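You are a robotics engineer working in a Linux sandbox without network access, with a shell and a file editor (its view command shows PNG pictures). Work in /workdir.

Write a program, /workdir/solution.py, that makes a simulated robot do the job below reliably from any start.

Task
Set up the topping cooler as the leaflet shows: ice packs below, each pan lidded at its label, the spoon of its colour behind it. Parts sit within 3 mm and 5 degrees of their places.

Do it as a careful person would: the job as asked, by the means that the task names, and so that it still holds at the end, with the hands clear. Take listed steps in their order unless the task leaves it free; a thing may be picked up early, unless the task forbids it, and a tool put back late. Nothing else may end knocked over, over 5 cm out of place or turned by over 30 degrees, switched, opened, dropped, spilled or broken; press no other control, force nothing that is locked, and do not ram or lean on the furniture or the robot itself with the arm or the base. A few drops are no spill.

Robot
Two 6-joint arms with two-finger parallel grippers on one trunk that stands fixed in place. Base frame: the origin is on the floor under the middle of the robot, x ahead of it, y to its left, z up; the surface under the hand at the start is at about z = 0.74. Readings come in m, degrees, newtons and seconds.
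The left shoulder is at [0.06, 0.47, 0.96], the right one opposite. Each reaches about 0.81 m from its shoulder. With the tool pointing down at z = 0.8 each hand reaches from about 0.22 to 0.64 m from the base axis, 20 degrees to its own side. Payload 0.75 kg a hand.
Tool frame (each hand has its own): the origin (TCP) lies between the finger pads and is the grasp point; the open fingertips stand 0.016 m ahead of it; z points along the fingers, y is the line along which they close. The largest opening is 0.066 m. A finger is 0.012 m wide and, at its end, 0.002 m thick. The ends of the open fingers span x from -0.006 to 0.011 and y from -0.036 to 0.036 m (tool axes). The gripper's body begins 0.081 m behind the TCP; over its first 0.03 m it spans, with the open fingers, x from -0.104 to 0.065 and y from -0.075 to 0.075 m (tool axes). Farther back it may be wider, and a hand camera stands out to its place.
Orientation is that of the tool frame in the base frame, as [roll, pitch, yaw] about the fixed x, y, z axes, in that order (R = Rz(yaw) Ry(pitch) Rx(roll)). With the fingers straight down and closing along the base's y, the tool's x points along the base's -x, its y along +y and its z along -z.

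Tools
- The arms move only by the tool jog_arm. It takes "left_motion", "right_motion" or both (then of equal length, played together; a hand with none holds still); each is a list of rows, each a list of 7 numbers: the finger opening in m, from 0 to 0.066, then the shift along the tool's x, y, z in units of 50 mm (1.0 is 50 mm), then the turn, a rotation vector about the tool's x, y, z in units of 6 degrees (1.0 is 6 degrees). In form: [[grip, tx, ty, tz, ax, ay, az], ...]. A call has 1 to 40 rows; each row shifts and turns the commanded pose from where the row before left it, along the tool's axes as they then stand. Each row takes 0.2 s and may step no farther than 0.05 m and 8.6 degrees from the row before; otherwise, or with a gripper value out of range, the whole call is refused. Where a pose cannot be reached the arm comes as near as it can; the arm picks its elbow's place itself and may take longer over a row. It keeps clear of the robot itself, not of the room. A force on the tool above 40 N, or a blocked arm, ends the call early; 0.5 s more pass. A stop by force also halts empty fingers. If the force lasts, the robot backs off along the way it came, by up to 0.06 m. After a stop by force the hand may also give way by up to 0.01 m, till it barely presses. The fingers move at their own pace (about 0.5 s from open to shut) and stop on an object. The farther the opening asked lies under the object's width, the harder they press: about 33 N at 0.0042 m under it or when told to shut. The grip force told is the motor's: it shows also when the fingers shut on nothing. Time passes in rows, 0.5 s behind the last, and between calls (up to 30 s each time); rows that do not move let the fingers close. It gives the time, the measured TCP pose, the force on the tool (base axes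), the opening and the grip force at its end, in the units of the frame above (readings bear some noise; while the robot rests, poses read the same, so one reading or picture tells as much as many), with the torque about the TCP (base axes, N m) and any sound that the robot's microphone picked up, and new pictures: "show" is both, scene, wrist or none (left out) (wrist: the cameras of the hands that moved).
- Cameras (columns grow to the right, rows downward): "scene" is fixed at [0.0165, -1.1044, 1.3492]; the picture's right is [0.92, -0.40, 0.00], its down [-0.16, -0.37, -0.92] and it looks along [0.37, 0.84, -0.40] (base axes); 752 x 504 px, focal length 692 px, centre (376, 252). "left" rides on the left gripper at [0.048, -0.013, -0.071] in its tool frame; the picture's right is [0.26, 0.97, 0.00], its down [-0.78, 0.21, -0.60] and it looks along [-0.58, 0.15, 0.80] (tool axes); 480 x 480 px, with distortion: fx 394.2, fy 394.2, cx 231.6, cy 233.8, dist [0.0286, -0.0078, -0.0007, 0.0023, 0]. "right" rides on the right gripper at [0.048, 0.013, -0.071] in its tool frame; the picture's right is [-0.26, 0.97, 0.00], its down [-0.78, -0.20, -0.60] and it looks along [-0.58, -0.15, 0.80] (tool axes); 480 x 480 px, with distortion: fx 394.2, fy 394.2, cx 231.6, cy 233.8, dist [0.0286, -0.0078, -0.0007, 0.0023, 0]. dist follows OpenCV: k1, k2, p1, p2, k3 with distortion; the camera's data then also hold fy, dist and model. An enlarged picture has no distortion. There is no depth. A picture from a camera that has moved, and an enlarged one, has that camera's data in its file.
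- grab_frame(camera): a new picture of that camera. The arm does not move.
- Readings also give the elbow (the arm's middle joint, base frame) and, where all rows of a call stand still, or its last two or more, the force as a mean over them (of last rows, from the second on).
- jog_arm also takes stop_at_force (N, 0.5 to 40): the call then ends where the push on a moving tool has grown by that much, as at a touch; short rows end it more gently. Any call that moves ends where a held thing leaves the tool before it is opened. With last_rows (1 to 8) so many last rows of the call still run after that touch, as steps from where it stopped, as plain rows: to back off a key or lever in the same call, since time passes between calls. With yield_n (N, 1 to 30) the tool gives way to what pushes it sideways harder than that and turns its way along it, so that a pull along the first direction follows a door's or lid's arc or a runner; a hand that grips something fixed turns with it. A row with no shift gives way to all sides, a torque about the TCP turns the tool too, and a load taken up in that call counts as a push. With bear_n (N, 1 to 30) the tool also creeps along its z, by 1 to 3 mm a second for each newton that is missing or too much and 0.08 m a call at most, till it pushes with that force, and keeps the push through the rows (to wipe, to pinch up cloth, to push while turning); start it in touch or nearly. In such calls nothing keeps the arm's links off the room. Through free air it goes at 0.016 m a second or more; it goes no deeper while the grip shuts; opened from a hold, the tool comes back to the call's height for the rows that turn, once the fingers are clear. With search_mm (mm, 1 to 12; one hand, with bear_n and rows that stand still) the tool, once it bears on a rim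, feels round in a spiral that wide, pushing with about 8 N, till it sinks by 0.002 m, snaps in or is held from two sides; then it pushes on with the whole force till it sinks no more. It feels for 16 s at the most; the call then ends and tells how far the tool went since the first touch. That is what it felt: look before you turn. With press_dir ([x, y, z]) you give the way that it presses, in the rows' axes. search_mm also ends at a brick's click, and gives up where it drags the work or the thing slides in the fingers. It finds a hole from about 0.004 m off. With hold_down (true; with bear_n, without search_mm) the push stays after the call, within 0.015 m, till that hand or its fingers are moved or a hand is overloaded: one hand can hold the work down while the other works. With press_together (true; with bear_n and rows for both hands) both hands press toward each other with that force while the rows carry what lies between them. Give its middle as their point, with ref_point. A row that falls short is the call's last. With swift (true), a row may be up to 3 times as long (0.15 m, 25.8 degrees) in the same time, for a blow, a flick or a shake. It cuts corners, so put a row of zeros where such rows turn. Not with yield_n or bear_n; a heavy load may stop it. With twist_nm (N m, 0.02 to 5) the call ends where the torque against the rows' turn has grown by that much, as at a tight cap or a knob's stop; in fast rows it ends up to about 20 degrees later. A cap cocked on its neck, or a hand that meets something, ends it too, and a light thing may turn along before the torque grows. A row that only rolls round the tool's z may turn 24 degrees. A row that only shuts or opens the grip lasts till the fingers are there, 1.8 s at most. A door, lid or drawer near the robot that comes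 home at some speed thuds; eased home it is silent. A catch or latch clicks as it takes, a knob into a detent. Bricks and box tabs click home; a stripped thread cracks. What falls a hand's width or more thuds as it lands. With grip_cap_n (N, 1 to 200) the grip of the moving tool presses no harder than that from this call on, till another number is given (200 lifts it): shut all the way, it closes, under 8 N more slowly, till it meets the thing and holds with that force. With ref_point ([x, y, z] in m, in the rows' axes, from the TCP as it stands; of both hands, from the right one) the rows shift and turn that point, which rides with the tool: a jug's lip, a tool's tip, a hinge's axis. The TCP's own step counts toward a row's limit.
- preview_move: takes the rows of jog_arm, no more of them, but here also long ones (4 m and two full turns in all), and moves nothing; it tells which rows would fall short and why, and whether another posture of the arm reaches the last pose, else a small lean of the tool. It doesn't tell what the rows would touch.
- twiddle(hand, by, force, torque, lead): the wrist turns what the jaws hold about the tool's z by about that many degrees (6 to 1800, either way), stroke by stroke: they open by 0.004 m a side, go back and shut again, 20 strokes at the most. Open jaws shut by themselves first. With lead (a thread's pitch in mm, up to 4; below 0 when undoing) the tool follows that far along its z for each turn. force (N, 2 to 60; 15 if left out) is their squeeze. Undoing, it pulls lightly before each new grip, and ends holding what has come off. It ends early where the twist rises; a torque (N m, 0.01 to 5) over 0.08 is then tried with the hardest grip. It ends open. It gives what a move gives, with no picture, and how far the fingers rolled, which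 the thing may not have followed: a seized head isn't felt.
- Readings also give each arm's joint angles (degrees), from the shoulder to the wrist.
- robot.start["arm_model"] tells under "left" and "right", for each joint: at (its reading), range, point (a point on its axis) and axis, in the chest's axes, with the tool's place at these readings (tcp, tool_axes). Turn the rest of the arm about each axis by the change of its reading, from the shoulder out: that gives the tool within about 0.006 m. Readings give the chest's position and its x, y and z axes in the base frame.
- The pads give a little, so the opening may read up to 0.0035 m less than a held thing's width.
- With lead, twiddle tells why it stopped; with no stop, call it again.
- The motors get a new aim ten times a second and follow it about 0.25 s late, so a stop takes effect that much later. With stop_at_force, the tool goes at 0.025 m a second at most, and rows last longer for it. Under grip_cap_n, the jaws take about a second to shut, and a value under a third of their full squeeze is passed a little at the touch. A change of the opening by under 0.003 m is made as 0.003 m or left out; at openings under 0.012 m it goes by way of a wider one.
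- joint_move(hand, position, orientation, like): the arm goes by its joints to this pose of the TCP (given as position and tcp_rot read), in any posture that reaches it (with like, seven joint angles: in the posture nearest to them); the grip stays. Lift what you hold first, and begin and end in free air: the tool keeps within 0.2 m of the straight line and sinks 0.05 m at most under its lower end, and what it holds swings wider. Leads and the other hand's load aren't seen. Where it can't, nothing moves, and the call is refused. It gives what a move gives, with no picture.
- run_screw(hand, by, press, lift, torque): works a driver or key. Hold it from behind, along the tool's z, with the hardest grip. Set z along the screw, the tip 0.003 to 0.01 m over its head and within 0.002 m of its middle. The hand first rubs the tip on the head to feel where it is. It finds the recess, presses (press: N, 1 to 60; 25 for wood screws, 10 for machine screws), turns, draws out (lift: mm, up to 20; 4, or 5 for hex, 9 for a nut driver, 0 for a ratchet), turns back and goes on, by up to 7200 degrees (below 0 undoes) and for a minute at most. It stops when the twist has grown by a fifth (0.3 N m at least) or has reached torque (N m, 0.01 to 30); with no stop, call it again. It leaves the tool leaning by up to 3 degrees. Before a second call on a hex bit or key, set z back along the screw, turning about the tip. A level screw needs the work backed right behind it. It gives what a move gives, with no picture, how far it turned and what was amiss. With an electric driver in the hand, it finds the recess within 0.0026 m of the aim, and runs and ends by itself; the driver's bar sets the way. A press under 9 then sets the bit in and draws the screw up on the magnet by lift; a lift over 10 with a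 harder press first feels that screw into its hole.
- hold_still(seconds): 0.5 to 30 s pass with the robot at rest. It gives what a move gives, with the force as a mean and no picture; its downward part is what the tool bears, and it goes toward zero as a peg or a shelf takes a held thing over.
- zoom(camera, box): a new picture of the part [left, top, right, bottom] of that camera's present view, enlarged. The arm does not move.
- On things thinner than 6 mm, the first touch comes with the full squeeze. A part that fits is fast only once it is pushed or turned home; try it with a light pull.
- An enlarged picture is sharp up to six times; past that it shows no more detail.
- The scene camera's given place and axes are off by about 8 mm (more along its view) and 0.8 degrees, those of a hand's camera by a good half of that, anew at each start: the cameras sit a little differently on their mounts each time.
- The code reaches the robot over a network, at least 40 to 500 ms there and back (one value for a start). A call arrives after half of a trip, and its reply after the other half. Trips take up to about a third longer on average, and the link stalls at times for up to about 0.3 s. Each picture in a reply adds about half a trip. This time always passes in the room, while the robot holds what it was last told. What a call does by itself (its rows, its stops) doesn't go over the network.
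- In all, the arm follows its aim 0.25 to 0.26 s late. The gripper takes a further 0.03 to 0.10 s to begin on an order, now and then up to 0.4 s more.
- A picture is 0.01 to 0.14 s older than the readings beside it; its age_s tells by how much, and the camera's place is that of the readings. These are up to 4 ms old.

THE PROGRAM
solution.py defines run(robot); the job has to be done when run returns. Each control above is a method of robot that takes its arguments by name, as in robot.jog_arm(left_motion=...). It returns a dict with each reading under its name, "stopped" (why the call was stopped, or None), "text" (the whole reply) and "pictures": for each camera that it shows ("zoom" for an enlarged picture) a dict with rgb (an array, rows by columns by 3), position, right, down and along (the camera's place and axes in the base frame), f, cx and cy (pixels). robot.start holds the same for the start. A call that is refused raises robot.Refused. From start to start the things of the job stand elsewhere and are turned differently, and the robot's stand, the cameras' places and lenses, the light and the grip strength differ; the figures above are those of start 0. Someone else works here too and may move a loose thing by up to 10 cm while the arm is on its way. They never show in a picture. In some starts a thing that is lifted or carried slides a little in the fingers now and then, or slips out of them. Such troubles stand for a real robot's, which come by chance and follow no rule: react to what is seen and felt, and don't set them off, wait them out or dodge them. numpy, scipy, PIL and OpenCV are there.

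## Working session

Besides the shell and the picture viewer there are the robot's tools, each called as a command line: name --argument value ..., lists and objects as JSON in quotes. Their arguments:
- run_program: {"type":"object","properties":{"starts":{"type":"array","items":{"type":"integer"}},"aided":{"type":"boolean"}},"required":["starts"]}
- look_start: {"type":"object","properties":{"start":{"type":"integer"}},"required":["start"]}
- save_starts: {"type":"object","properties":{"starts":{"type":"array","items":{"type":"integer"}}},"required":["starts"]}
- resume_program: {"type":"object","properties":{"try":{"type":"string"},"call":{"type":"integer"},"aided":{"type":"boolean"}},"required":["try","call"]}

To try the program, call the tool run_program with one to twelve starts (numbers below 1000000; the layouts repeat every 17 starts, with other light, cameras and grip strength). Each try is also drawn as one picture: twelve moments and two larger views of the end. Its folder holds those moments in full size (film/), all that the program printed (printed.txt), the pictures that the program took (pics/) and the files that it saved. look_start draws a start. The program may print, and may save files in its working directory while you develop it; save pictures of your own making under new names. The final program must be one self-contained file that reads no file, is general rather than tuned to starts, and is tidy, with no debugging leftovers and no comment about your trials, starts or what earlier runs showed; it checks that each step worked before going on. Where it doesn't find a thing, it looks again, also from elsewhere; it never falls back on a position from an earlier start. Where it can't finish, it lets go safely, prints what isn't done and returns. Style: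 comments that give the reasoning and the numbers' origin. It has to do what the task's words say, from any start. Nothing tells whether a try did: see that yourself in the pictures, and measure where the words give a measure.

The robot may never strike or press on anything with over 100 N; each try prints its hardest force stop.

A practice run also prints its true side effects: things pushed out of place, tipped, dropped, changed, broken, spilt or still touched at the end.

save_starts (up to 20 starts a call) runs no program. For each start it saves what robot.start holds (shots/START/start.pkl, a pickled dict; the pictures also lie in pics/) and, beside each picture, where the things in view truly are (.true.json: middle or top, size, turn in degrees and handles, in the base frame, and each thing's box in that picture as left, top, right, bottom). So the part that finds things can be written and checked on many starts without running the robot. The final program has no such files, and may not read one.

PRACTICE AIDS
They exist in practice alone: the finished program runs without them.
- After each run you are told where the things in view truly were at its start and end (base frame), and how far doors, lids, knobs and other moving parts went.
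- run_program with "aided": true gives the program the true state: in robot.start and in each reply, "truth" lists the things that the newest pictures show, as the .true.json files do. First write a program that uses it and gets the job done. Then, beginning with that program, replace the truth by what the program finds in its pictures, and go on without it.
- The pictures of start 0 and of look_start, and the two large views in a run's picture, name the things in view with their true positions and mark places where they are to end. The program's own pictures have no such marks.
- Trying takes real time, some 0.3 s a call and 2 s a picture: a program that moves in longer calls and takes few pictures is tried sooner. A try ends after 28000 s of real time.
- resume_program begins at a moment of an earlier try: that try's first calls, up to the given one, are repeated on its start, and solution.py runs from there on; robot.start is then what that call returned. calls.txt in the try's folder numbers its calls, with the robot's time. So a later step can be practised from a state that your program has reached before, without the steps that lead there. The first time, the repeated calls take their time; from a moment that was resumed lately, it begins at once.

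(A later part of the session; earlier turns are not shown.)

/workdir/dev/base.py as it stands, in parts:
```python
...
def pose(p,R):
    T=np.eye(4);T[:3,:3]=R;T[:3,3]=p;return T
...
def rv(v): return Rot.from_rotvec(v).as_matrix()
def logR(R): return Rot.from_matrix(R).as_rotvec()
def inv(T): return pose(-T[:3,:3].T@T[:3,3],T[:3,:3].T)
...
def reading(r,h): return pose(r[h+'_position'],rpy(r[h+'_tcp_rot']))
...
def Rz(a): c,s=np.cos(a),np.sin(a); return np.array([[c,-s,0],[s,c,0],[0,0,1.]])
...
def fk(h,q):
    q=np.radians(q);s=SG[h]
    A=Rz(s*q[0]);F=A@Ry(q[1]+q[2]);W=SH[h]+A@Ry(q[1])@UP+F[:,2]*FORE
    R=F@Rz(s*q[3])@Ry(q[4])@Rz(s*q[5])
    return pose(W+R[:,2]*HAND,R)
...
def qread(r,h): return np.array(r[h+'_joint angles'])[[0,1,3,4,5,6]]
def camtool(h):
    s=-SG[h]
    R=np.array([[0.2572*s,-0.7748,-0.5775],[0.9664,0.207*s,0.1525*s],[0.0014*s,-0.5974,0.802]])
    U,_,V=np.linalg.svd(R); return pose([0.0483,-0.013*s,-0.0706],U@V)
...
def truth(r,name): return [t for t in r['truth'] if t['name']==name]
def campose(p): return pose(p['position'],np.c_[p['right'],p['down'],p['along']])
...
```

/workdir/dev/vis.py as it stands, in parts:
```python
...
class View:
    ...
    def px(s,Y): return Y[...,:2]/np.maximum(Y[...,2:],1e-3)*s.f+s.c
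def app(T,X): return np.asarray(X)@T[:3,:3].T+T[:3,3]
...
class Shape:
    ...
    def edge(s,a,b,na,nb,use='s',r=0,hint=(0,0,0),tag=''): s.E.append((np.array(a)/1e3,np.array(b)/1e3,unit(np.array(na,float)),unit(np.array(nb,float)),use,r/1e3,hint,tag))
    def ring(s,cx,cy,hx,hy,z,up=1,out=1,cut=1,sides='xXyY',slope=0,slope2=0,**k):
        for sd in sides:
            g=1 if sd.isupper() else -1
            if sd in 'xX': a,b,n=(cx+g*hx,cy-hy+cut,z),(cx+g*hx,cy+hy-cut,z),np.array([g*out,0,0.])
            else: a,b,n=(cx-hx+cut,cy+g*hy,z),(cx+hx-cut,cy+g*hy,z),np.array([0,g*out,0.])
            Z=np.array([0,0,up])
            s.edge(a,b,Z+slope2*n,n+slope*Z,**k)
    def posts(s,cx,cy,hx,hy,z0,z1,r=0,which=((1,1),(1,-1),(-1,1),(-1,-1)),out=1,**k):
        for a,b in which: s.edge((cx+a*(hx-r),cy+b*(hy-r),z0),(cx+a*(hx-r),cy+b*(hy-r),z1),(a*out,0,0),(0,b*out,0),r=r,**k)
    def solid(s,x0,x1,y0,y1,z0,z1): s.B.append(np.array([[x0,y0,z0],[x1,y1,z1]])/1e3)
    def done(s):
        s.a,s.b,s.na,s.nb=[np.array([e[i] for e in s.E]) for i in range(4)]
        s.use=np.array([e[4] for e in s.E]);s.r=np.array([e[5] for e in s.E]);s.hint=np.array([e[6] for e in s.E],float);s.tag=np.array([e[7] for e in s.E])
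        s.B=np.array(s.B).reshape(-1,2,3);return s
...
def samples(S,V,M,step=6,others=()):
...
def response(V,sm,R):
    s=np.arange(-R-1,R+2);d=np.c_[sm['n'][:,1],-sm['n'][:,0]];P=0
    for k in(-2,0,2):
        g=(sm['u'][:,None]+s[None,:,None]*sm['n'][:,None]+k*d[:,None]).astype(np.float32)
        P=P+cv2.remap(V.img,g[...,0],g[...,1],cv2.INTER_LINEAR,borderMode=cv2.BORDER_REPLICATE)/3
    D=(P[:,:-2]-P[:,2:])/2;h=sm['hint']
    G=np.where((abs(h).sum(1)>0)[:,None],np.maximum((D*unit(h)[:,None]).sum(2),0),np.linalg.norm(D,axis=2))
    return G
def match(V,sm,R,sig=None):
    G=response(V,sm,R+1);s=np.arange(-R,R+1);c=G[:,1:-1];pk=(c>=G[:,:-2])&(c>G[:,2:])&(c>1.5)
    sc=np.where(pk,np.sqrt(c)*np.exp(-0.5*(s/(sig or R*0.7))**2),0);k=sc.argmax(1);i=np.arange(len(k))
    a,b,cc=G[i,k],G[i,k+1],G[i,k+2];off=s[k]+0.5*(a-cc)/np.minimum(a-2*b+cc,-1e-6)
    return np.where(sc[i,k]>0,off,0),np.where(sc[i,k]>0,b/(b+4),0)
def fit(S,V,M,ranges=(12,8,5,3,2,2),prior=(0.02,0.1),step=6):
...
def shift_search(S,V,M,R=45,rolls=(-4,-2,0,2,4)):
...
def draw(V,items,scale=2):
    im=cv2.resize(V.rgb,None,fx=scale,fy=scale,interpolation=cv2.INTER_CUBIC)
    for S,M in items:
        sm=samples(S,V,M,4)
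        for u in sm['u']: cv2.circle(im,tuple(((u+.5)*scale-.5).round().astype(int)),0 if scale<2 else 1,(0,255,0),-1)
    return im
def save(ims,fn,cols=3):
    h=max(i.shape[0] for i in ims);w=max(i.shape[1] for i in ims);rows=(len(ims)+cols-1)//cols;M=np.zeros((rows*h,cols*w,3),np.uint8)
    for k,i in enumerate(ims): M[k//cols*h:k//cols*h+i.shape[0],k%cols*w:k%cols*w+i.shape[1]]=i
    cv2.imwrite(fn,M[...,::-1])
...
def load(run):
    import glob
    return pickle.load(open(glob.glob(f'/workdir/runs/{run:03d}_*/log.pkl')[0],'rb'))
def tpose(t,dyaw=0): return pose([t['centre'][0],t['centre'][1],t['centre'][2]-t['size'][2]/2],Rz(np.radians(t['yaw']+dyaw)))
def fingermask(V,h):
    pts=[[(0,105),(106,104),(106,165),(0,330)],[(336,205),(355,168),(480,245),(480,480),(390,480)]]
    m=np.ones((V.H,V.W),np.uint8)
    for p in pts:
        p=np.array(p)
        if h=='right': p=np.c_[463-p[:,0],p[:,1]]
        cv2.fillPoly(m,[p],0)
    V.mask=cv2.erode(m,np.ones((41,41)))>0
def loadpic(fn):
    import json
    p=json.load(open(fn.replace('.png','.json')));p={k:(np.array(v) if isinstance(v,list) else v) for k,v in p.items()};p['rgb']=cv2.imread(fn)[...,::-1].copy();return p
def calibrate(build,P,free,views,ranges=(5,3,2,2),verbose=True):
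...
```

View /workdir/dev/m1.png

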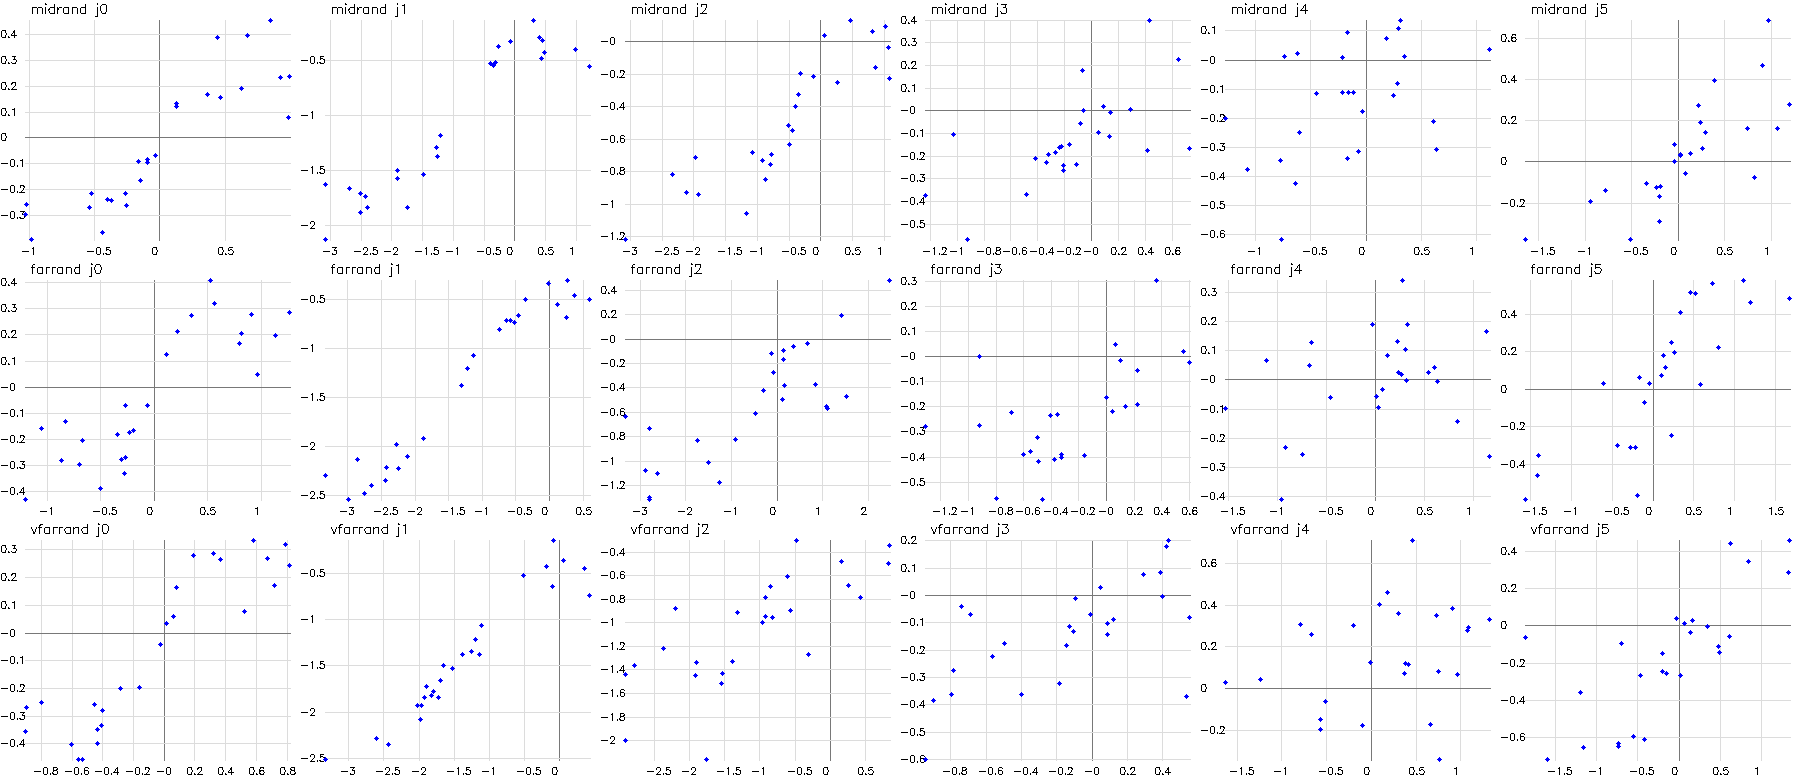

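```bash
cd /workdir; python - <<'E'
import sys; sys.path.insert(0,'dev')
from vis import *
st,log=load(8)
ims=[]
for d in log:
    if d.get('pictures'):
        c,p=list(d['pictures'].items())[0]
        if d['tag']=='fing': ims.append(((p['rgb']/255.)**0.6*255).astype(np.uint8))
for s in (0,3,7):
    ims.append(((loadpic(f'shots/{s}/pics/000_left.png')['rgb']/255.)**0.6*255).astype(np.uint8))
save(ims,'dev/m1.png',4)
ims=[cv2.resize(((list(d['pictures'].values())[0]['rgb']/255.)**0.6*255).astype(np.uint8),None,fx=.66,fy=.66) for d in log if d.get('pictures') and d['tag']!='fing']
print(len(ims));save(ims[:12],'dev/m2.png',4)
E
```

```text
16
```

View /workdir/dev/m1.png

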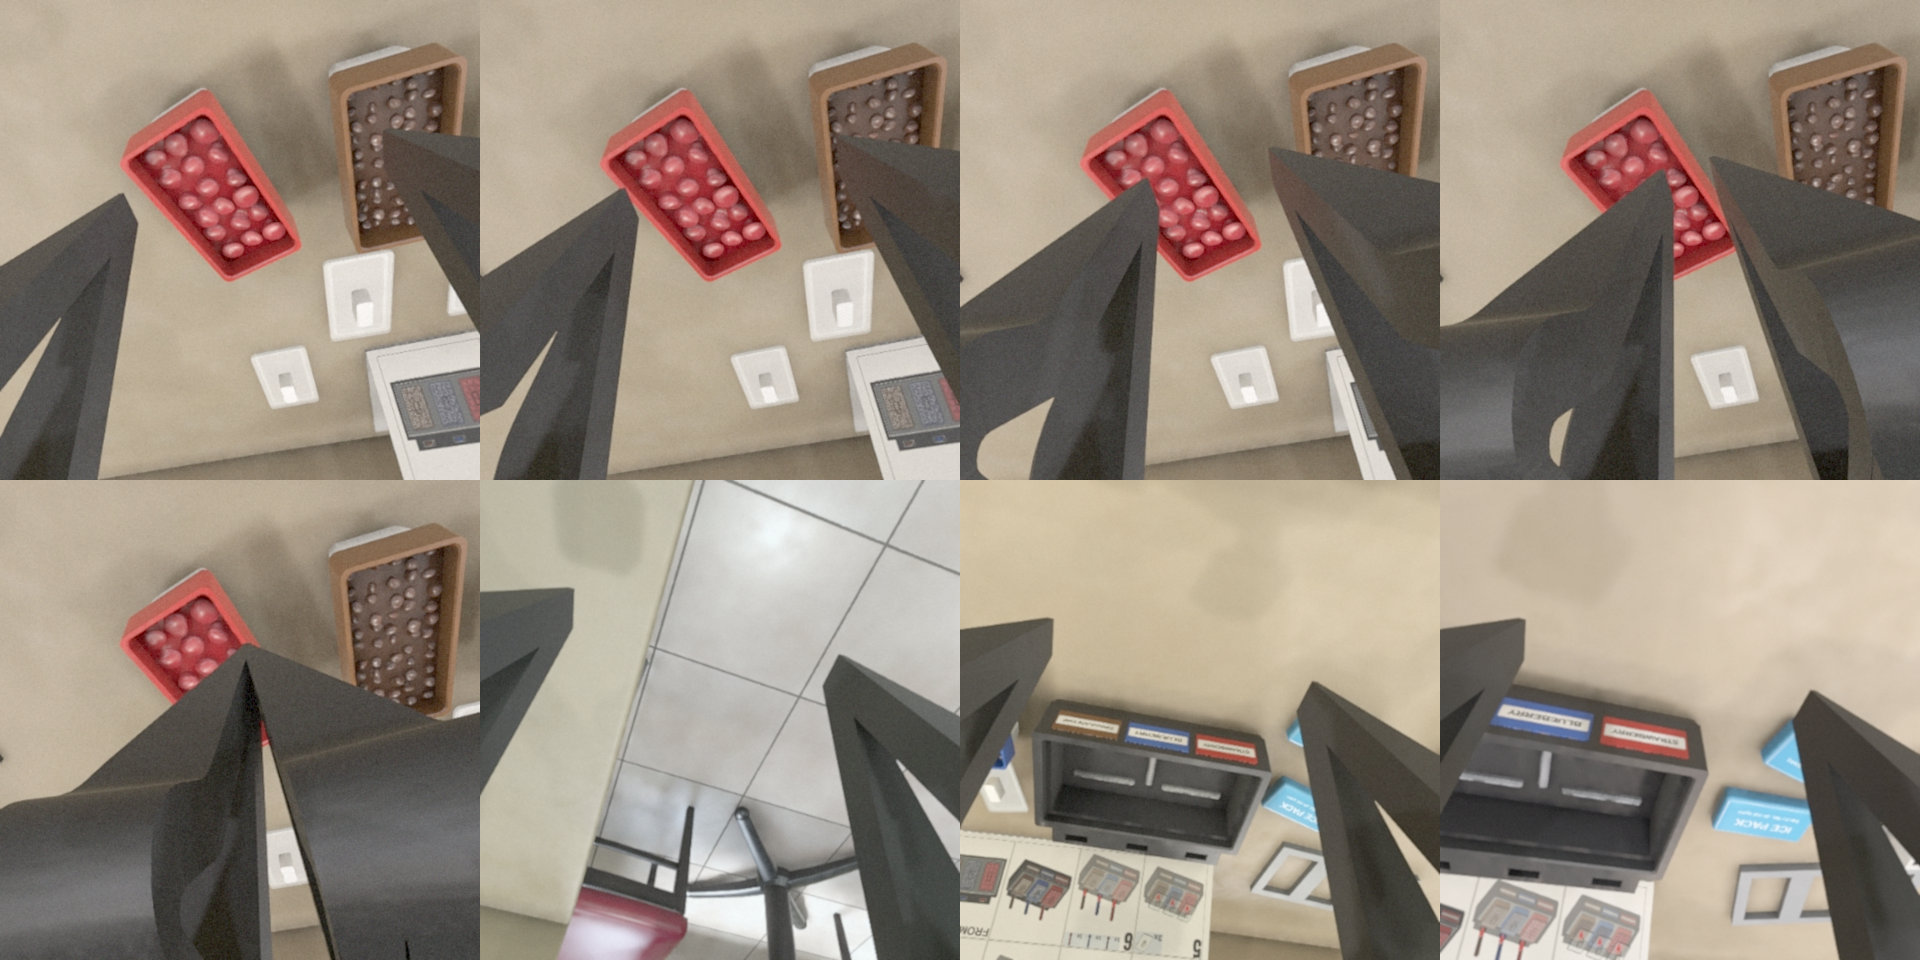

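View /workdir/dev/m2.png

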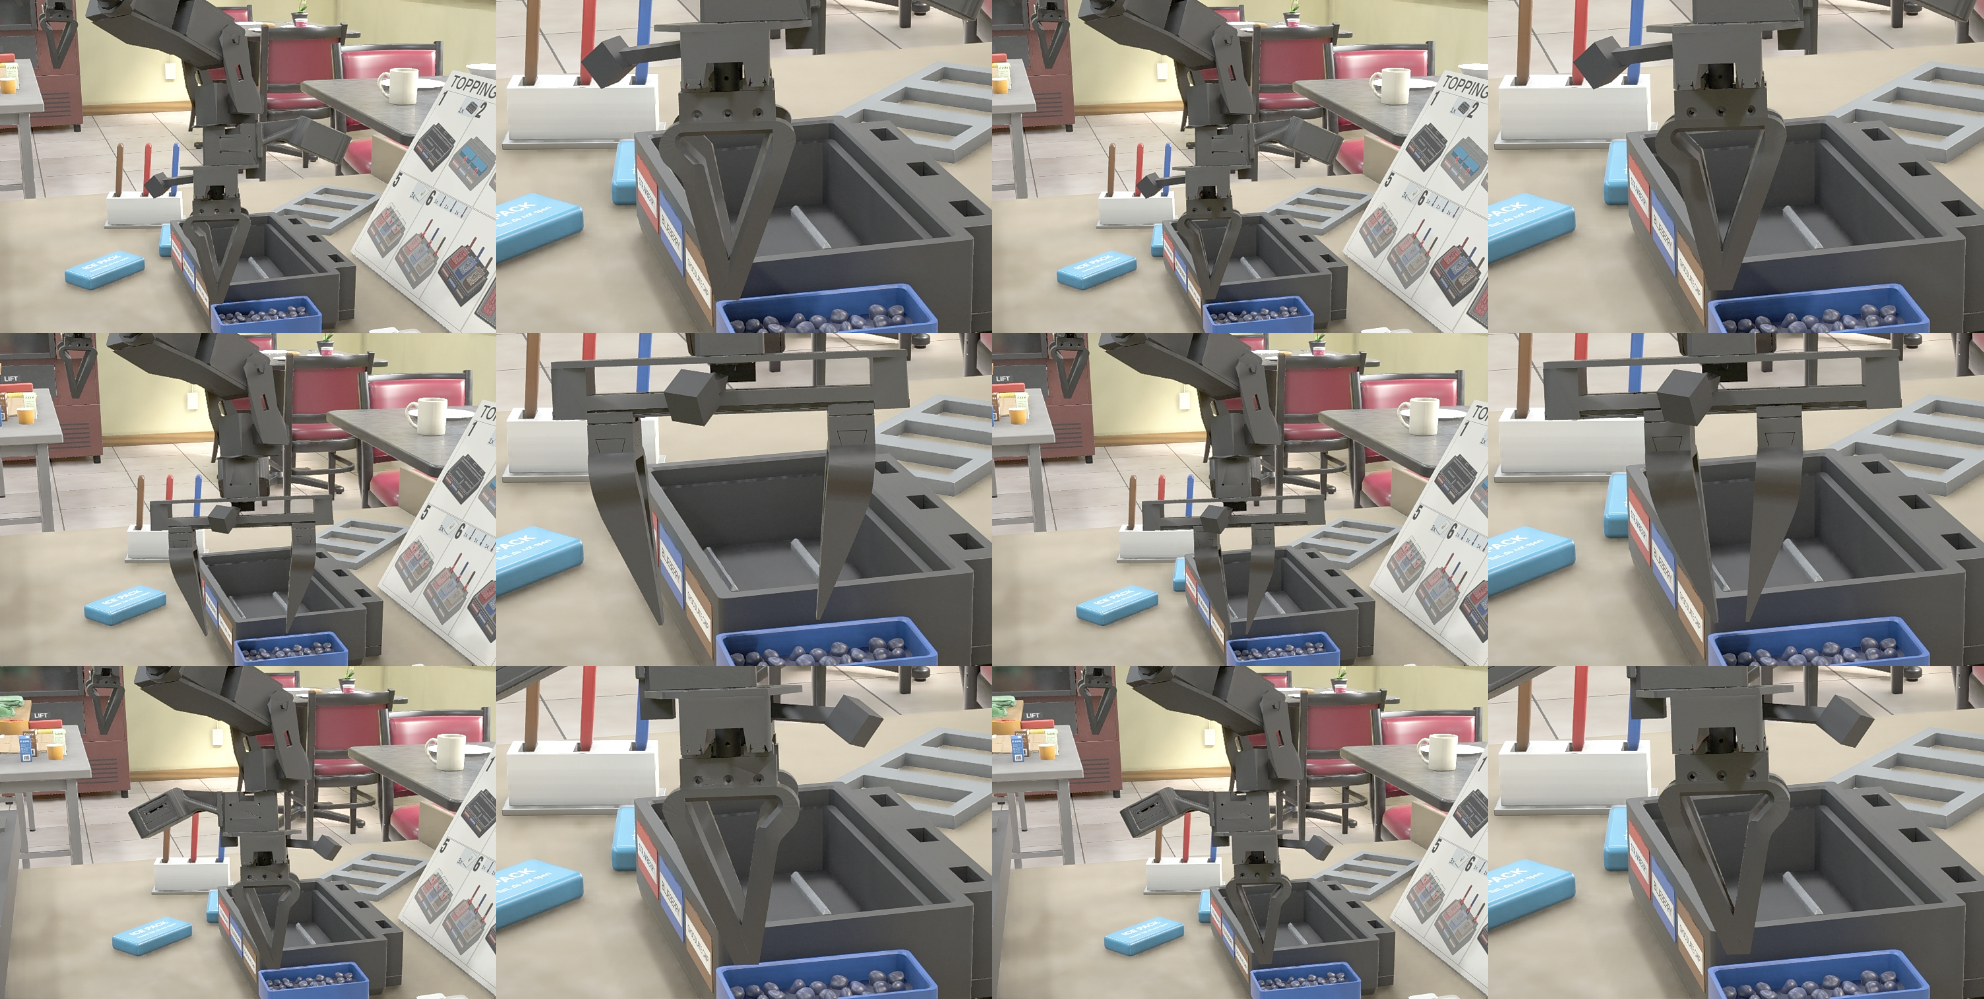

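```bash
cd /workdir/dev; cat > t5.py <<'E'
from models import *
from scipy.optimize import least_squares
FP=dict(xc=2.5,a=4,m=0.37,k=0.07,n=0.4,zt=16,y0=0,t0=1,a2=4,m2=0.37,w=66)
def fingers(P):
    g=type('o',(),P);S=Shape()
    for s in(-1,1):
        def pt(sx,outer,d): return np.array([g.xc+sx*((g.a2+g.m2*d) if outer else (g.a+g.m*d)),s*(g.w/2+g.y0+(g.t0+g.n*d if outer else g.k*d)),g.zt-d])
        S.edge(pt(-1,0,2),pt(-1,0,45),(1,0,-1),(0,-s,0),'m',hint=K)
        S.edge(pt(1,1,2),pt(1,1,28),(1,0,-1),(1,s,1),'m',hint=K)
        S.edge(pt(-1,0,0)+[1,0,0],pt(1,0,0)-[1,0,0],(1,0,-1),(0,-s,1),'m',hint=K)
    return S.done()
views=[]
st,log=load(8)
for d in log:
    if d['tag']=='fingers': w=d['right_gripper_width']
    if d['tag']=='fing':
        w=d.get('right_gripper_width',w) if 'w' in dir() else d['right_gripper_width']
        views.append(('r8','right',View(d['pictures']['right']),w*1e3))
print([v[3] for v in views])
for s in range(17):
    for h in('left','right'): views.append((f'{h}{s}',h,View(loadpic(f'../shots/{s}/pics/000_{h}.png')),66))
Ms={};keep=[]
for key,h,V,w in views:
    if w<20: continue
    S=fingers({**FP,'w':w});best=None
    M0=inv(camtool(h))
    for dx in(-4,0,4):
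      for dy in(-4,0,4):
        M,q,n=fit(S,V,pose(M0[:3,3]+[dx/1e3,dy/1e3,0],M0[:3,:3]),ranges=(24,16,10,6),prior=(0.003,0.01))
        sm=samples(S,V,M,4);q=np.mean(np.minimum(response(V,sm,6).max(1),15))
        if best is None or q>best[0]: best=(q,M)
    if best[0]>11: Ms.setdefault(key,best[1]);keep.append((key,h,V,w))
print(len(keep))
P=dict(FP);free='xc a m k n y0 t0 a2 m2'.split();keys=list(Ms);hand={k:h for k,h,_,_ in keep}
for R in(10,8,5,3,2,2):
    obs=[]
    for key,h,V,w in keep:
        sm=samples(fingers({**P,'w':w}),V,Ms[key],6);off,wt=match(V,sm,R);obs.append((sm,sm['u']+off[:,None]*sm['n'],wt))
    def unpack(x):
        return {**P,**dict(zip(free,x))},{k:inv(camtool(hand[k])@pose(x[len(free)+6*i:][:3]/1e3,rv(np.radians(x[len(free)+6*i+3:][:3])))) for i,k in enumerate(keys)}
    def res(x):
        Q,MM=unpack(x);out=[];SS={}
        for (key,h,V,w),(sm,tgt,wt) in zip(keep,obs):
            if w not in SS: SS[w]=fingers({**Q,'w':w})
            S=SS[w];X=S.a[sm['idx']]+(S.b-S.a)[sm['idx']]*sm['t'][:,None]
            r=((V.px(app(MM[key],X))-tgt)*sm['n']).sum(1)*np.sqrt(wt);c=0.3*R
            out.append(np.sign(r)*c*np.sqrt(np.log1p((r/c)**2)))
        return np.r_[np.concatenate(out),(x[len(free):].reshape(-1,6)/[3,3,3,.4,.4,.4]).ravel(),(Q['a']-Q['a2'])*2,(Q['m']-Q['m2'])*50,Q['y0']*1]
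    x0=np.r_[[P[k] for k in free],np.concatenate([np.r_[(E:=inv(camtool(hand[k]))@inv(Ms[k]))[:3,3]*1e3,np.degrees(logR(E[:3,:3]))] for k in keys])]
    s=least_squares(res,x0,max_nfev=5,x_scale='jac');P,Ms=unpack(s.x);print({k:round(float(P[k]),3) for k in free},np.median(abs(s.fun)))
E=s.x[len(free):].reshape(-1,6);print(np.round(E,1));print(E.mean(0),E.std(0))
save([draw(V,[(fingers({**P,'w':w}),Ms[k])],1) for k,h,V,w in keep[:8]],'m1.png',4)
E
time python t5.py
```

```text
[65.5, 53.5, 30.5, 11.5, 0.0]
37
{'xc': 1.804, 'a': 4.969, 'm': 0.297, 'k': 0.065, 'n': 0.393, 'y0': 0.694, 't0': 1.021, 'a2': 5.072, 'm2': 0.233} 0.27735704921862425
{'xc': 2.234, 'a': 4.877, 'm': 0.328, 'k': 0.084, 'n': 0.379, 'y0': 0.219, 't0': 2.667, 'a2': 4.862, 'm2': 0.224} 0.11853107679599947
{'xc': 2.211, 'a': 4.84, 'm': 0.334, 'k': 0.088, 'n': 0.37, 'y0': 0.194, 't0': 2.755, 'a2': 4.847, 'm2': 0.226} 0.08324366543620096
{'xc': 2.216, 'a': 4.851, 'm': 0.336, 'k': 0.088, 'n': 0.368, 'y0': 0.192, 't0': 2.611, 'a2': 4.878, 'm2': 0.227} 0.06804647588859501
{'xc': 2.252, 'a': 4.876, 'm': 0.337, 'k': 0.089, 'n': 0.364, 'y0': 0.177, 't0': 2.552, 'a2': 4.876, 'm2': 0.228} 0.06343577375531545
{'xc': 2.254, 'a': 4.879, 'm': 0.337, 'k': 0.089, 'n': 0.365, 'y0': 0.174, 't0': 2.552, 'a2': 4.876, 'm2': 0.228} 0.06454141600906782
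[[ -6.2   0.7  -3.1   0.4   0.3   0. ]
 [  1.9   4.1  -1.4  -0.3  -0.2   0.1]
 [ -3.4   1.5  -8.   -0.1  -0.2   0.2]
 [  3.1  -3.1   8.2  -0.1  -0.2  -0.1]
 [ -5.8   0.2  -3.1   0.    0.1   0.1]
 [  2.3   0.9   3.9  -0.1  -0.   -0.3]
 [ -1.2   2.4  -8.3   0.2   0.1   0.3]
 [  2.8  -1.3  -3.4   0.3  -0.1   0. ]
 [ -1.5  -0.1   1.6  -0.1   0.1  -0. ]
 [ -1.6   1.5   5.3  -0.2  -0.1  -0.1]
 [  1.9  -2.3  -4.   -0.   -0.1  -0. ]
 [ -1.9   1.9   3.   -0.1  -0.9   0.7]
 [  0.9   2.   -2.9   0.   -0.1   0.3]
 [ -0.9  -1.5   7.8   0.   -0.1  -0.1]
 [ -0.8   3.1  -5.8   0.3  -0.2   0.3]
 [  1.5  -4.6   5.8  -0.   -0.1  -0.4]
 [  2.9   1.6 -11.2  -0.2   0.1  -0. ]
 [ -2.4   3.9   4.1  -0.    0.1   0.1]
 [  1.2  -0.6  -0.3   0.1   0.   -0.1]
 [  2.1  -1.9   4.7  -0.   -0.    0.2]
 [ -1.9   0.9  -0.5   0.3  -0.4  -0.1]
 [ -5.7   1.9   3.7  -0.5  -0.2   0.1]
 [  1.5  -2.4  -6.2   0.2  -0.2   0.1]
 [ -2.3  -3.4  -2.7   0.2  -0.1  -0. ]
 [ -3.    0.7 -10.8  -0.   -0.2   0.2]
 [  3.5  -0.1   0.7   0.   -0.9   1.1]
 [  2.8  -2.6  -2.4   0.5  -0.1  -0.1]
 [ -0.6  -1.5   7.5  -0.2  -0.3   0.1]
 [  1.1   2.5  -1.7  -0.3   0.1  -0.1]
 [  1.8  -4.9   1.4  -0.1  -0.1  -0.2]
 [  0.5   5.3   6.1  -0.5   0.3  -0.1]
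 [  0.7  -1.7   3.7  -0.2   0.3   0.1]
 [ -0.9   6.    4.7  -0.2   0.2  -0. ]
 [  0.8  -2.4  -5.4  -0.2   0.1   0.2]
 [ -3.3   1.9   6.8  -0.4  -0.1  -0.1]]
[-0.293   0.2405 -0.0622 -0.0389 -0.0858  0.0562] [2.5902 2.6396 5.341  0.2289 0.2501 0.2695]
real	0m33.606s
user	0m32.462s
sys	0m0.555s
```

View /workdir/dev/m1.png

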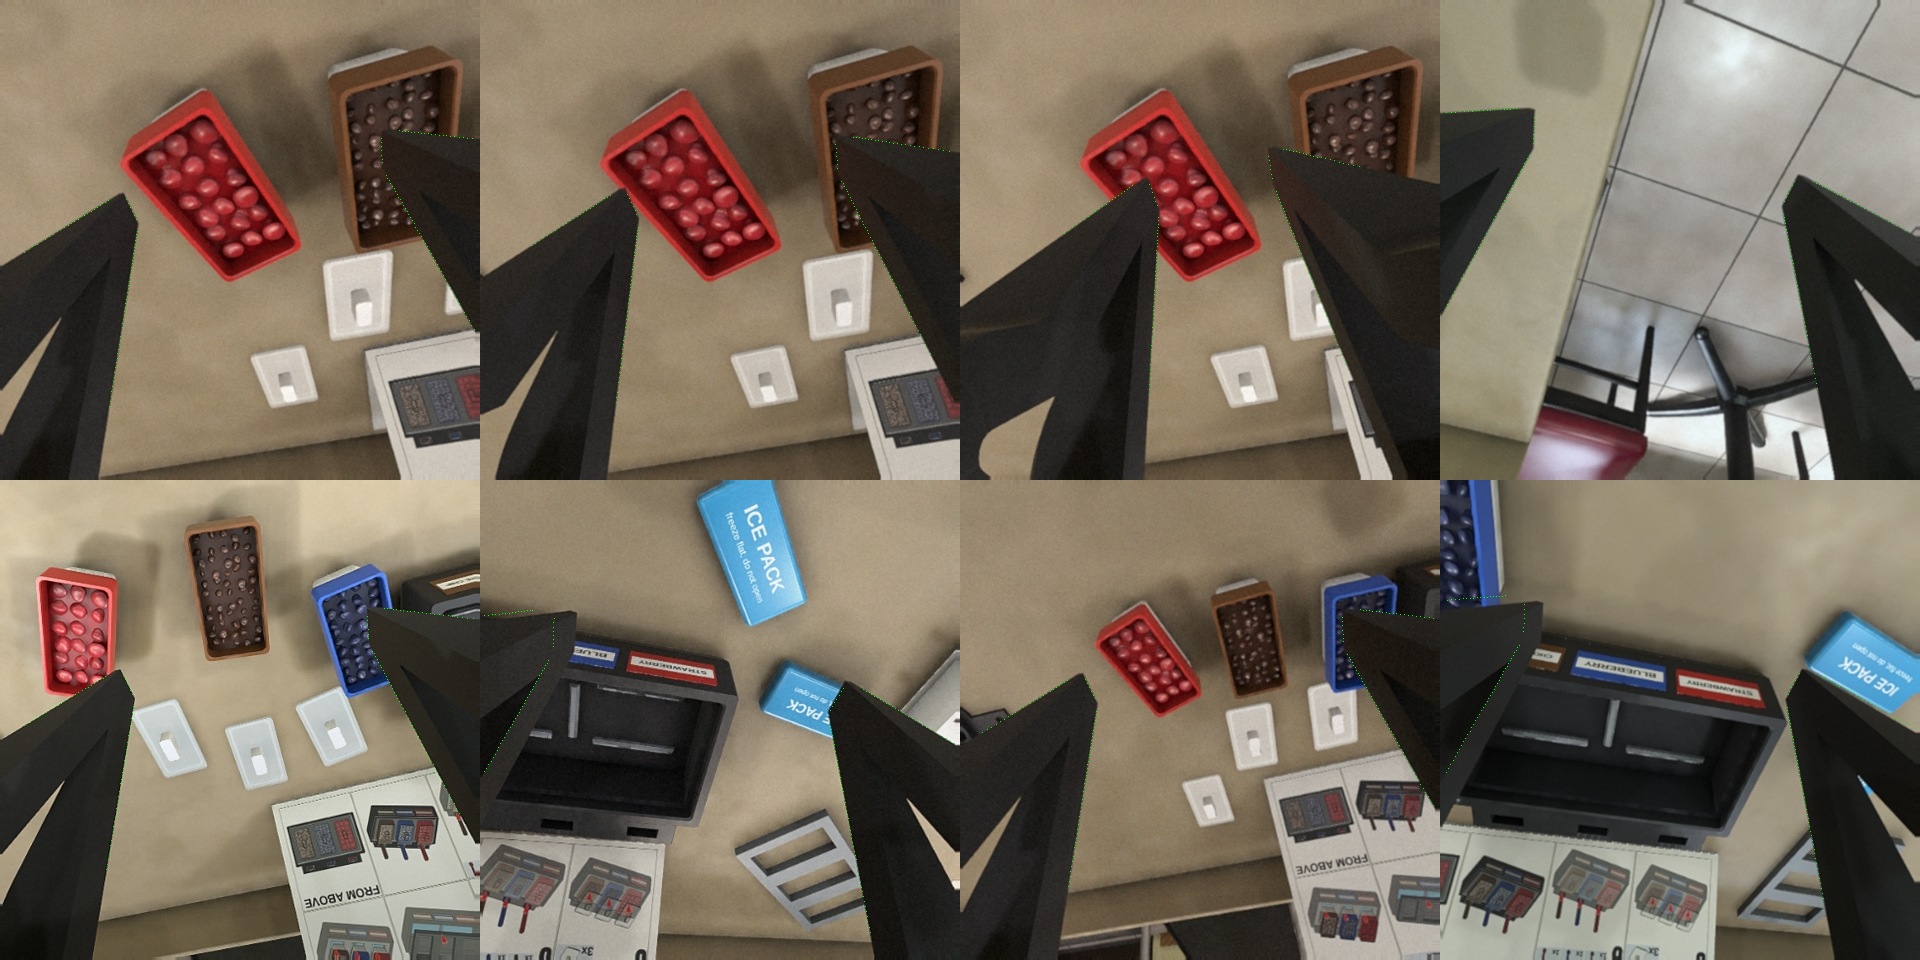

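```bash
cd /workdir/dev; df -h /workdir | tail -1; cat > t6.py <<'E'
from models import *
import glob
for s in range(17):
    st=pickle.load(open(f'../shots/{s}/start.pkl','rb'));T={}
    for f in sorted(glob.glob(f'../shots/{s}/pics/*.true.json')):
        for t in json.load(open(f))['things']: T[t['name']]=t
    X=inv(camtool('left'))@inv(reading(st,'left'))@campose(st['pictures']['left'])
    e=inv(fk('left',qread(st,'left')))@reading(st,'left')
    L=T.get('topping cooler leaflet');C=T.get('topping cooler')
    print(s,st['chest position'],(X[:3,3]*1e3).round(1),np.degrees(logR(X[:3,:3])).round(2),(e[:3,3]*1e3).round(1),st['pictures']['left']['f'],L and (L['centre'],L['size'],L['yaw'],L['tilt']),C and C['centre'][:2], st['left_position'],st['right_position'])
print(set(T), T['red topping spoon'])
st,log=load(7)
for d in log[14:18]:
    p=list(d['pictures'].values())[0];print({k:v for k,v in p.items() if k!='rgb'})
for d in log:
    if d['tag']=='red topping spoon' and 'truth' in d: print([t for t in d['truth'] if 'spoon' in t['name']]);break
E
python t6.py
```

```text
/dev/vda        252G  1.8G   80G   3% /
0 [-0.0, 0.0002, 0.9601] [-0.1  0.1 -0.2] [-0.06  0.09  0.12] [-0.1  0.1 -0.1] 394.2 None [0.544, 0.07] [0.3574, 0.6741, 0.9651] [0.3548, -0.2216, 1.0402]
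1 [-0.0001, 0.0, 0.96] [-0.  -0.2 -0.2] [-0.03 -0.02  0.13] [ 0.   0.1 -0.7] 394.2 None [0.544, -0.03] [0.3513, 0.0293, 0.9982] [0.3328, -0.3534, 1.0735]
2 [-0.0, 0.0, 0.9601] [0.3 0.1 0.3] [-0.04  0.02  0.01] [-0.   0.2 -0.4] 394.2 None [0.544, 0.07] [0.3432, 0.0819, 0.9719] [0.3811, -0.2458, 1.0671]
3 [0.0, 0.0001, 0.96] [0.4 0.6 0.2] [ 0.13 -0.02  0.15] [ 0.1  0.1 -0.1] 394.2 None [0.594, 0.07] [0.2805, 0.0721, 1.0594] [0.3432, -0.2379, 1.0596]
4 [-0.0001, 0.0, 0.9601] [ 0.3 -0.3 -0.1] [-0.   -0.02  0.03] [-0.2  0.  -0.5] 394.2 None [0.544, 0.12] [0.3392, 0.0971, 0.9718] [0.3134, -0.1642, 1.0448]
5 [-0.0001, -0.0001, 0.9599] [0.3 1.1 0.4] [ 0.08 -0.02  0.13] [ 0.1  0.1 -0.1] 394.2 None [0.544, 0.12] [0.337, 0.1038, 0.972] [0.3942, -0.2221, 1.0096]
6 [-0.0001, 0.0001, 0.9601] [0.6 0.3 0.3] [0.04 0.07 0.04] [-0.3  0.4 -0.1] 394.2 None [0.544, 0.02] [0.3387, 0.0996, 0.9719] [0.3665, -0.3059, 0.9998]
7 [0.0, 0.0, 0.9599] [-0.3  0.7  0.5] [ 0.06 -0.02  0.15] [-0.4  0.  -0.3] 394.2 None [0.594, -0.03] [0.3518, 0.0161, 0.9699] [0.3932, -0.3802, 1.053]
8 [0.0001, 0.0001, 0.9599] [0.  0.7 0.2] [0.04 0.   0.05] [-0.1  0.1  0.3] 394.2 None [0.544, 0.07] [0.3399, 0.0961, 0.9714] [0.3047, -0.1808, 1.0846]
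9 [0.0, -0.0001, 0.9601] [0.6 0.3 0. ] [0.07 0.07 0.12] [ 0.1  0.3 -0.3] 394.2 None None [0.3846, 0.6272, 0.961] [0.324, -0.2646, 1.0692]
10 [0.0, -0.0001, 0.9602] [ 0.2 -0.4  0.1] [ 0.06 -0.01  0.09] [ 0.1 -0.1  0.2] 394.2 None [0.544, -0.03] [0.2886, 0.0084, 1.0343] [0.3559, -0.3652, 1.0363]
11 [-0.0, -0.0002, 0.9601] [ 0.2  0.  -0.1] [0.15 0.08 0.07] [-0.3 -0.1 -0.1] 394.2 None [0.544, 0.02] [0.2868, 0.0374, 1.0584] [0.3411, -0.2423, 1.0854]
12 [-0.0, 0.0001, 0.9601] [0.8 0.  0.1] [0.08 0.03 0.15] [ 0.1  0.  -0.1] 394.2 None [0.544, 0.12] [0.3284, 0.1312, 1.0152] [0.3196, -0.1511, 1.0587]
13 [0.0001, -0.0001, 0.9601] [0.4 0.  0.1] [0.14 0.05 0.03] [-0.3  0.2 -0.9] 394.2 None [0.544, 0.07] [0.3307, 0.1253, 1.0233] [0.3428, -0.2397, 1.0732]
14 [-0.0001, -0.0, 0.96] [0.5 0.6 0.2] [0.04 0.01 0.09] [ 0.1  0.3 -0.1] 394.2 None [0.544, -0.03] [0.3946, 0.6079, 0.9967] [0.431, -0.3412, 1.0227]
15 [0.0, 0.0001, 0.9599] [0.5 0.  0.3] [0.12 0.09 0.07] [-0.1  0.1 -0.4] 394.2 None [0.544, 0.12] [0.3217, 0.1483, 1.0647] [0.3145, -0.1618, 1.0648]
16 [0.0, 0.0001, 0.9601] [0.3 0.6 0.4] [ 0.05 -0.02  0.1 ] [-0.1  0.4 -0.7] 394.2 None None [0.3967, 0.5993, 0.9603] [0.3192, -0.307, 1.0467]
{'strawberry pan', 'chocolate chip pan', 'ice pack', 'red topping spoon', 'blueberry pan', 'blue topping spoon', 'spoon drying stand', 'topping lid', 'pan frame', 'brown topping spoon'} {'name': 'red topping spoon', 'centre': [0.466, 0.349, 0.81], 'size': [0.026, 0.01, 0.13], 'yaw': -96.0, 'tilt': 5, 'foot_top_z': [0.745, 0.875], 'box': [300, 170, 307, 207]}
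{'position': array([0.3655, 0.0765, 0.9674]), 'right': array([-0.299 ,  0.9509, -0.0789]), 'down': array([0.5461, 0.2383, 0.803 ]), 'along': array([ 0.7825,  0.197 , -0.5906]), 'f': 394.2, 'cx': 231.6, 'cy': 233.8, 'fy': 394.2, 'dist': array([ 0.0286, -0.0078, -0.0007,  0.0023,  0.    ]), 'model': 'radial', 'age_s': 0.031}
{'position': array([0.3663, 0.0756, 0.9667]), 'right': array([-0.3021,  0.95  , -0.0792]), 'down': array([0.5438, 0.2399, 0.8042]), 'along': array([ 0.783 ,  0.1999, -0.589 ]), 'f': 727.2, 'cx': 251.7, 'cy': 394.6, 'age_s': 0.034}
{'position': array([0.5487, 0.1343, 1.0359]), 'right': array([-0.6602, -0.7412,  0.1218]), 'down': array([-0.7169,  0.6702,  0.1918]), 'along': array([-0.2238,  0.0393, -0.9739]), 'f': 394.2, 'cx': 231.6, 'cy': 233.8, 'fy': 394.2, 'dist': array([ 0.0286, -0.0078, -0.0007,  0.0023,  0.    ]), 'model': 'radial', 'age_s': 0.03}
{'position': array([0.5488, 0.1343, 1.036 ]), 'right': array([-0.6596, -0.7416,  0.1226]), 'down': array([-0.7175,  0.6698,  0.1912]), 'along': array([-0.2239,  0.0381, -0.9739]), 'f': 741.4, 'cx': 252.8, 'cy': 400.4, 'age_s': 0.047}
[{'name': 'red topping spoon', 'centre': [0.479, 0.442, 0.81], 'size': [0.026, 0.01, 0.13], 'yaw': -76.0, 'tilt': 5, 'foot_top_z': [0.745, 0.875]}, {'name': 'blue topping spoon', 'centre': [0.523, 0.453, 0.81], 'size': [0.026, 0.01, 0.13], 'yaw': -76.0, 'tilt': 5, 'foot_top_z': [0.745, 0.875]}, {'name': 'brown topping spoon', 'centre': [0.436, 0.431, 0.81], 'size': [0.026, 0.01, 0.13], 'yaw': -76.0, 'tilt': 5, 'foot_top_z': [0.745, 0.875]}, {'name': 'spoon drying stand', 'centre': [0.475, 0.441, 0.765], 'size': [0.056, 0.13, 0.05], 'yaw': -76.0, 'tilt': 0, 'foot_top_z': [0.74, 0.79]}]
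```

```bash
cd /workdir/dev; cat > t6.py <<'E'
from models import *
for run in (5,7,8):
    st,log=load(run);done=0
    for d in [st]+log:
        for t in d.get('truth',[]):
            if ('leaf' in t['name'] or 'waffle' in t['name']) and done<2: print(run,t);done+=1
    Xs={}
    for d in log:
        for h in('left','right'):
            if h in (d.get('pictures') or {}) and h+'_position' in d:
                X=inv(camtool(h))@inv(reading(d,h))@campose(d['pictures'][h]);Xs.setdefault(h,[]).append(np.r_[X[:3,3]*1e3,np.degrees(logR(X[:3,:3]))])
    for h in Xs: print(h,np.mean(Xs[h],0).round(2),np.std(Xs[h],0).round(2),len(Xs[h]))
st,log=load(7)
# stand and spoon
SP=dict(hx=6,hy=5,c=2,top=130,tz=5,tx=4,ty=3)
def spoon(P,hint=(1,-1,-1)):
    g=type('o',(),P);S=Shape()
    pts=np.array([(g.hx,g.hy-g.c),(g.hx-g.c,g.hy),(-g.hx+g.c,g.hy),(-g.hx,g.hy-g.c),(-g.hx,-g.hy+g.c),(-g.hx+g.c,-g.hy),(g.hx-g.c,-g.hy),(g.hx,-g.hy+g.c)])
    N=[(np.cos(a),np.sin(a),0) for a in np.arange(9)*np.pi/4]
    for i,p in enumerate(pts): S.edge((*p,58),(*p,g.top-g.tz-1),N[i],N[i+1],hint=hint)
    S.ring(0,0,g.tx,g.ty,g.top,cut=1,slope=0.4,use='s',hint=hint)
    return S.done()
TP=dict(hx=65,hy=20,top=50,bx=65,by=28,bz=5,sx=6.6,sy=14.6,pitch=45)
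def stand(P):
    g=type('o',(),P);S=Shape()
    S.ring(0,0,g.hx,g.hy,g.top,use='s',hint=(0,0,1));S.posts(0,0,g.hx,g.hy,7,49,hint=(0,0,1));S.ring(0,0,g.bx,g.by,0,up=-1,use='s');S.ring(0,0,g.bx,g.by,g.bz,use='s')
    for x in(-1,0,1): S.ring(x*g.pitch,0,g.sx,g.sy,g.top,out=-1,use='b',hint=W)
    S.solid(-60,60,-18,18,0,49.5)
    return S.done()
views=[];sv=[]
for d in log:
    if d['tag']=='red topping spoon' and d['pictures']:
        c,p=list(d['pictures'].items())[0];V=View(p)
        if c!='zoom': fingermask(V,c)
        t=truth(d,'spoon drying stand')
        if not t: continue
        S=stand(TP);M=inv(V.T)@tpose(t[0],90);k=V.f/394
        M=shift_search(S,V,M,R=int(min(120,40*k)),rolls=(-6,-4,-2,0,2,4,6));M,q,n=fit(S,V,M,prior=(0.008,0.03),ranges=(16,12,8,5,3));views.append([V,M,(0.01,0.02)])
P=calibrate(stand,TP,'hx hy by bz sx sy pitch'.split(),views,ranges=(12,8,5,3,2))
for V,M,_ in views:
    M2=M@pose([0,0,0.005],Rz(-np.pi/2))@pose([0,-0.0015,0],rv([-np.radians(5),0,0]))
    M2,q,n=fit(spoon(SP),V,M2,prior=(0.002,0.02),ranges=(10,8,5,3));sv.append([V,M2,(0.0005,0.005)])
Q=calibrate(spoon,SP,'hx hy c tx ty'.split(),sv,ranges=(5,3,2))
for (V,M,_),(_,M2,_) in zip(views,sv): E=inv(M)@M2;print((app(E,[[0,0,0],[0,0,.065],[0,0,.13]])*1e3).round(1).tolist())
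save([draw(V,[(stand(P),M),(spoon(Q),M2)],1) for (V,M,_),(_,M2,_) in zip(views,sv)][:8],'m1.png',4)
E
python t6.py
```

```text
5 {'name': 'topping cooler leaflet', 'centre': [0.827, -0.057, 0.873], 'size': [0.42, 0.193, 0.265], 'yaw': -91.0, 'tilt': 0, 'foot_top_z': [0.74, 1.005]}
5 {'name': 'topping cooler leaflet', 'centre': [0.827, -0.057, 0.873], 'size': [0.42, 0.193, 0.265], 'yaw': -91.0, 'tilt': 0, 'foot_top_z': [0.74, 1.005]}
left [ 0.16 -0.22 -0.1   0.06  0.    0.01] [0.3  0.14 0.17 0.04 0.03 0.03] 38
right [ 0.6  -0.45  0.09  0.12 -0.   -0.16] [0.31 0.22 0.33 0.03 0.03 0.03] 14
7 {'name': 'topping cooler leaflet', 'centre': [0.814, -0.013, 0.873], 'size': [0.42, 0.193, 0.265], 'yaw': -90.0, 'tilt': 0, 'foot_top_z': [0.74, 1.005]}
7 {'name': 'topping cooler leaflet', 'centre': [0.814, -0.013, 0.873], 'size': [0.42, 0.193, 0.265], 'yaw': -90.0, 'tilt': 0, 'foot_top_z': [0.74, 1.005]}
left [0.22 0.3  0.25 0.03 0.03 0.07] [0.35 0.31 0.21 0.03 0.03 0.03] 12
right [-0.29  0.2   0.48  0.05 -0.02 -0.12] [0.46 0.62 0.18 0.03 0.02 0.04] 8
8 {'name': 'black waffle grid', 'centre': [0.52, -0.75, 0.749], 'size': [0.244, 0.156, 0.018], 'yaw': -90.0, 'tilt': 0, 'foot_top_z': [0.74, 0.758]}
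8 {'name': 'black waffle grid', 'centre': [0.52, -0.75, 0.749], 'size': [0.244, 0.156, 0.018], 'yaw': -90.0, 'tilt': 0, 'foot_top_z': [0.74, 0.758]}
right [-0.2   0.01 -0.11  0.01 -0.05 -0.08] [0.04 0.03 0.04 0.   0.   0.  ] 5
hx=60.46(0.15) hy=20.41(0.06) by=27.96(0.05) bz=6.53(0.48) sx=6.61(0.03) sy=14.33(0.06) pitch=45.35(0.12)
[0.5  0.62 0.6  0.61 0.61 0.75 0.56 0.81 0.77]
hx=5.95(0.08) hy=4.95(0.13) c=0.85(0.24) tx=5.64(0.45) ty=3.36(0.35)
[0.79 0.55 0.44 0.2  0.5  0.94 0.77 0.4  0.5 ]
[[-1.5, -0.4, 6.8], [3.9, -0.7, 71.6], [9.3, -1.0, 136.4]]
[[-1.7, -0.3, 4.9], [3.3, -0.6, 69.7], [8.2, -0.9, 134.5]]
[[-2.5, -0.2, 7.9], [1.7, -0.7, 72.8], [6.0, -1.2, 137.7]]
[[-1.7, -1.5, 5.0], [4.1, -2.3, 69.8], [9.9, -3.1, 134.5]]
[[0.5, -2.7, 4.8], [5.5, -4.0, 69.6], [10.6, -5.2, 134.4]]
[[-1.4, -0.1, 7.1], [4.4, -0.7, 71.9], [10.1, -1.4, 136.6]]
[[-0.4, 0.7, 9.4], [5.6, 0.1, 74.1], [11.7, -0.4, 138.8]]
[[-0.8, -0.2, 4.9], [5.0, -0.3, 69.7], [10.7, -0.4, 134.4]]
[[-0.3, -0.2, 4.9], [4.9, -0.4, 69.7], [10.2, -0.7, 134.5]]
```

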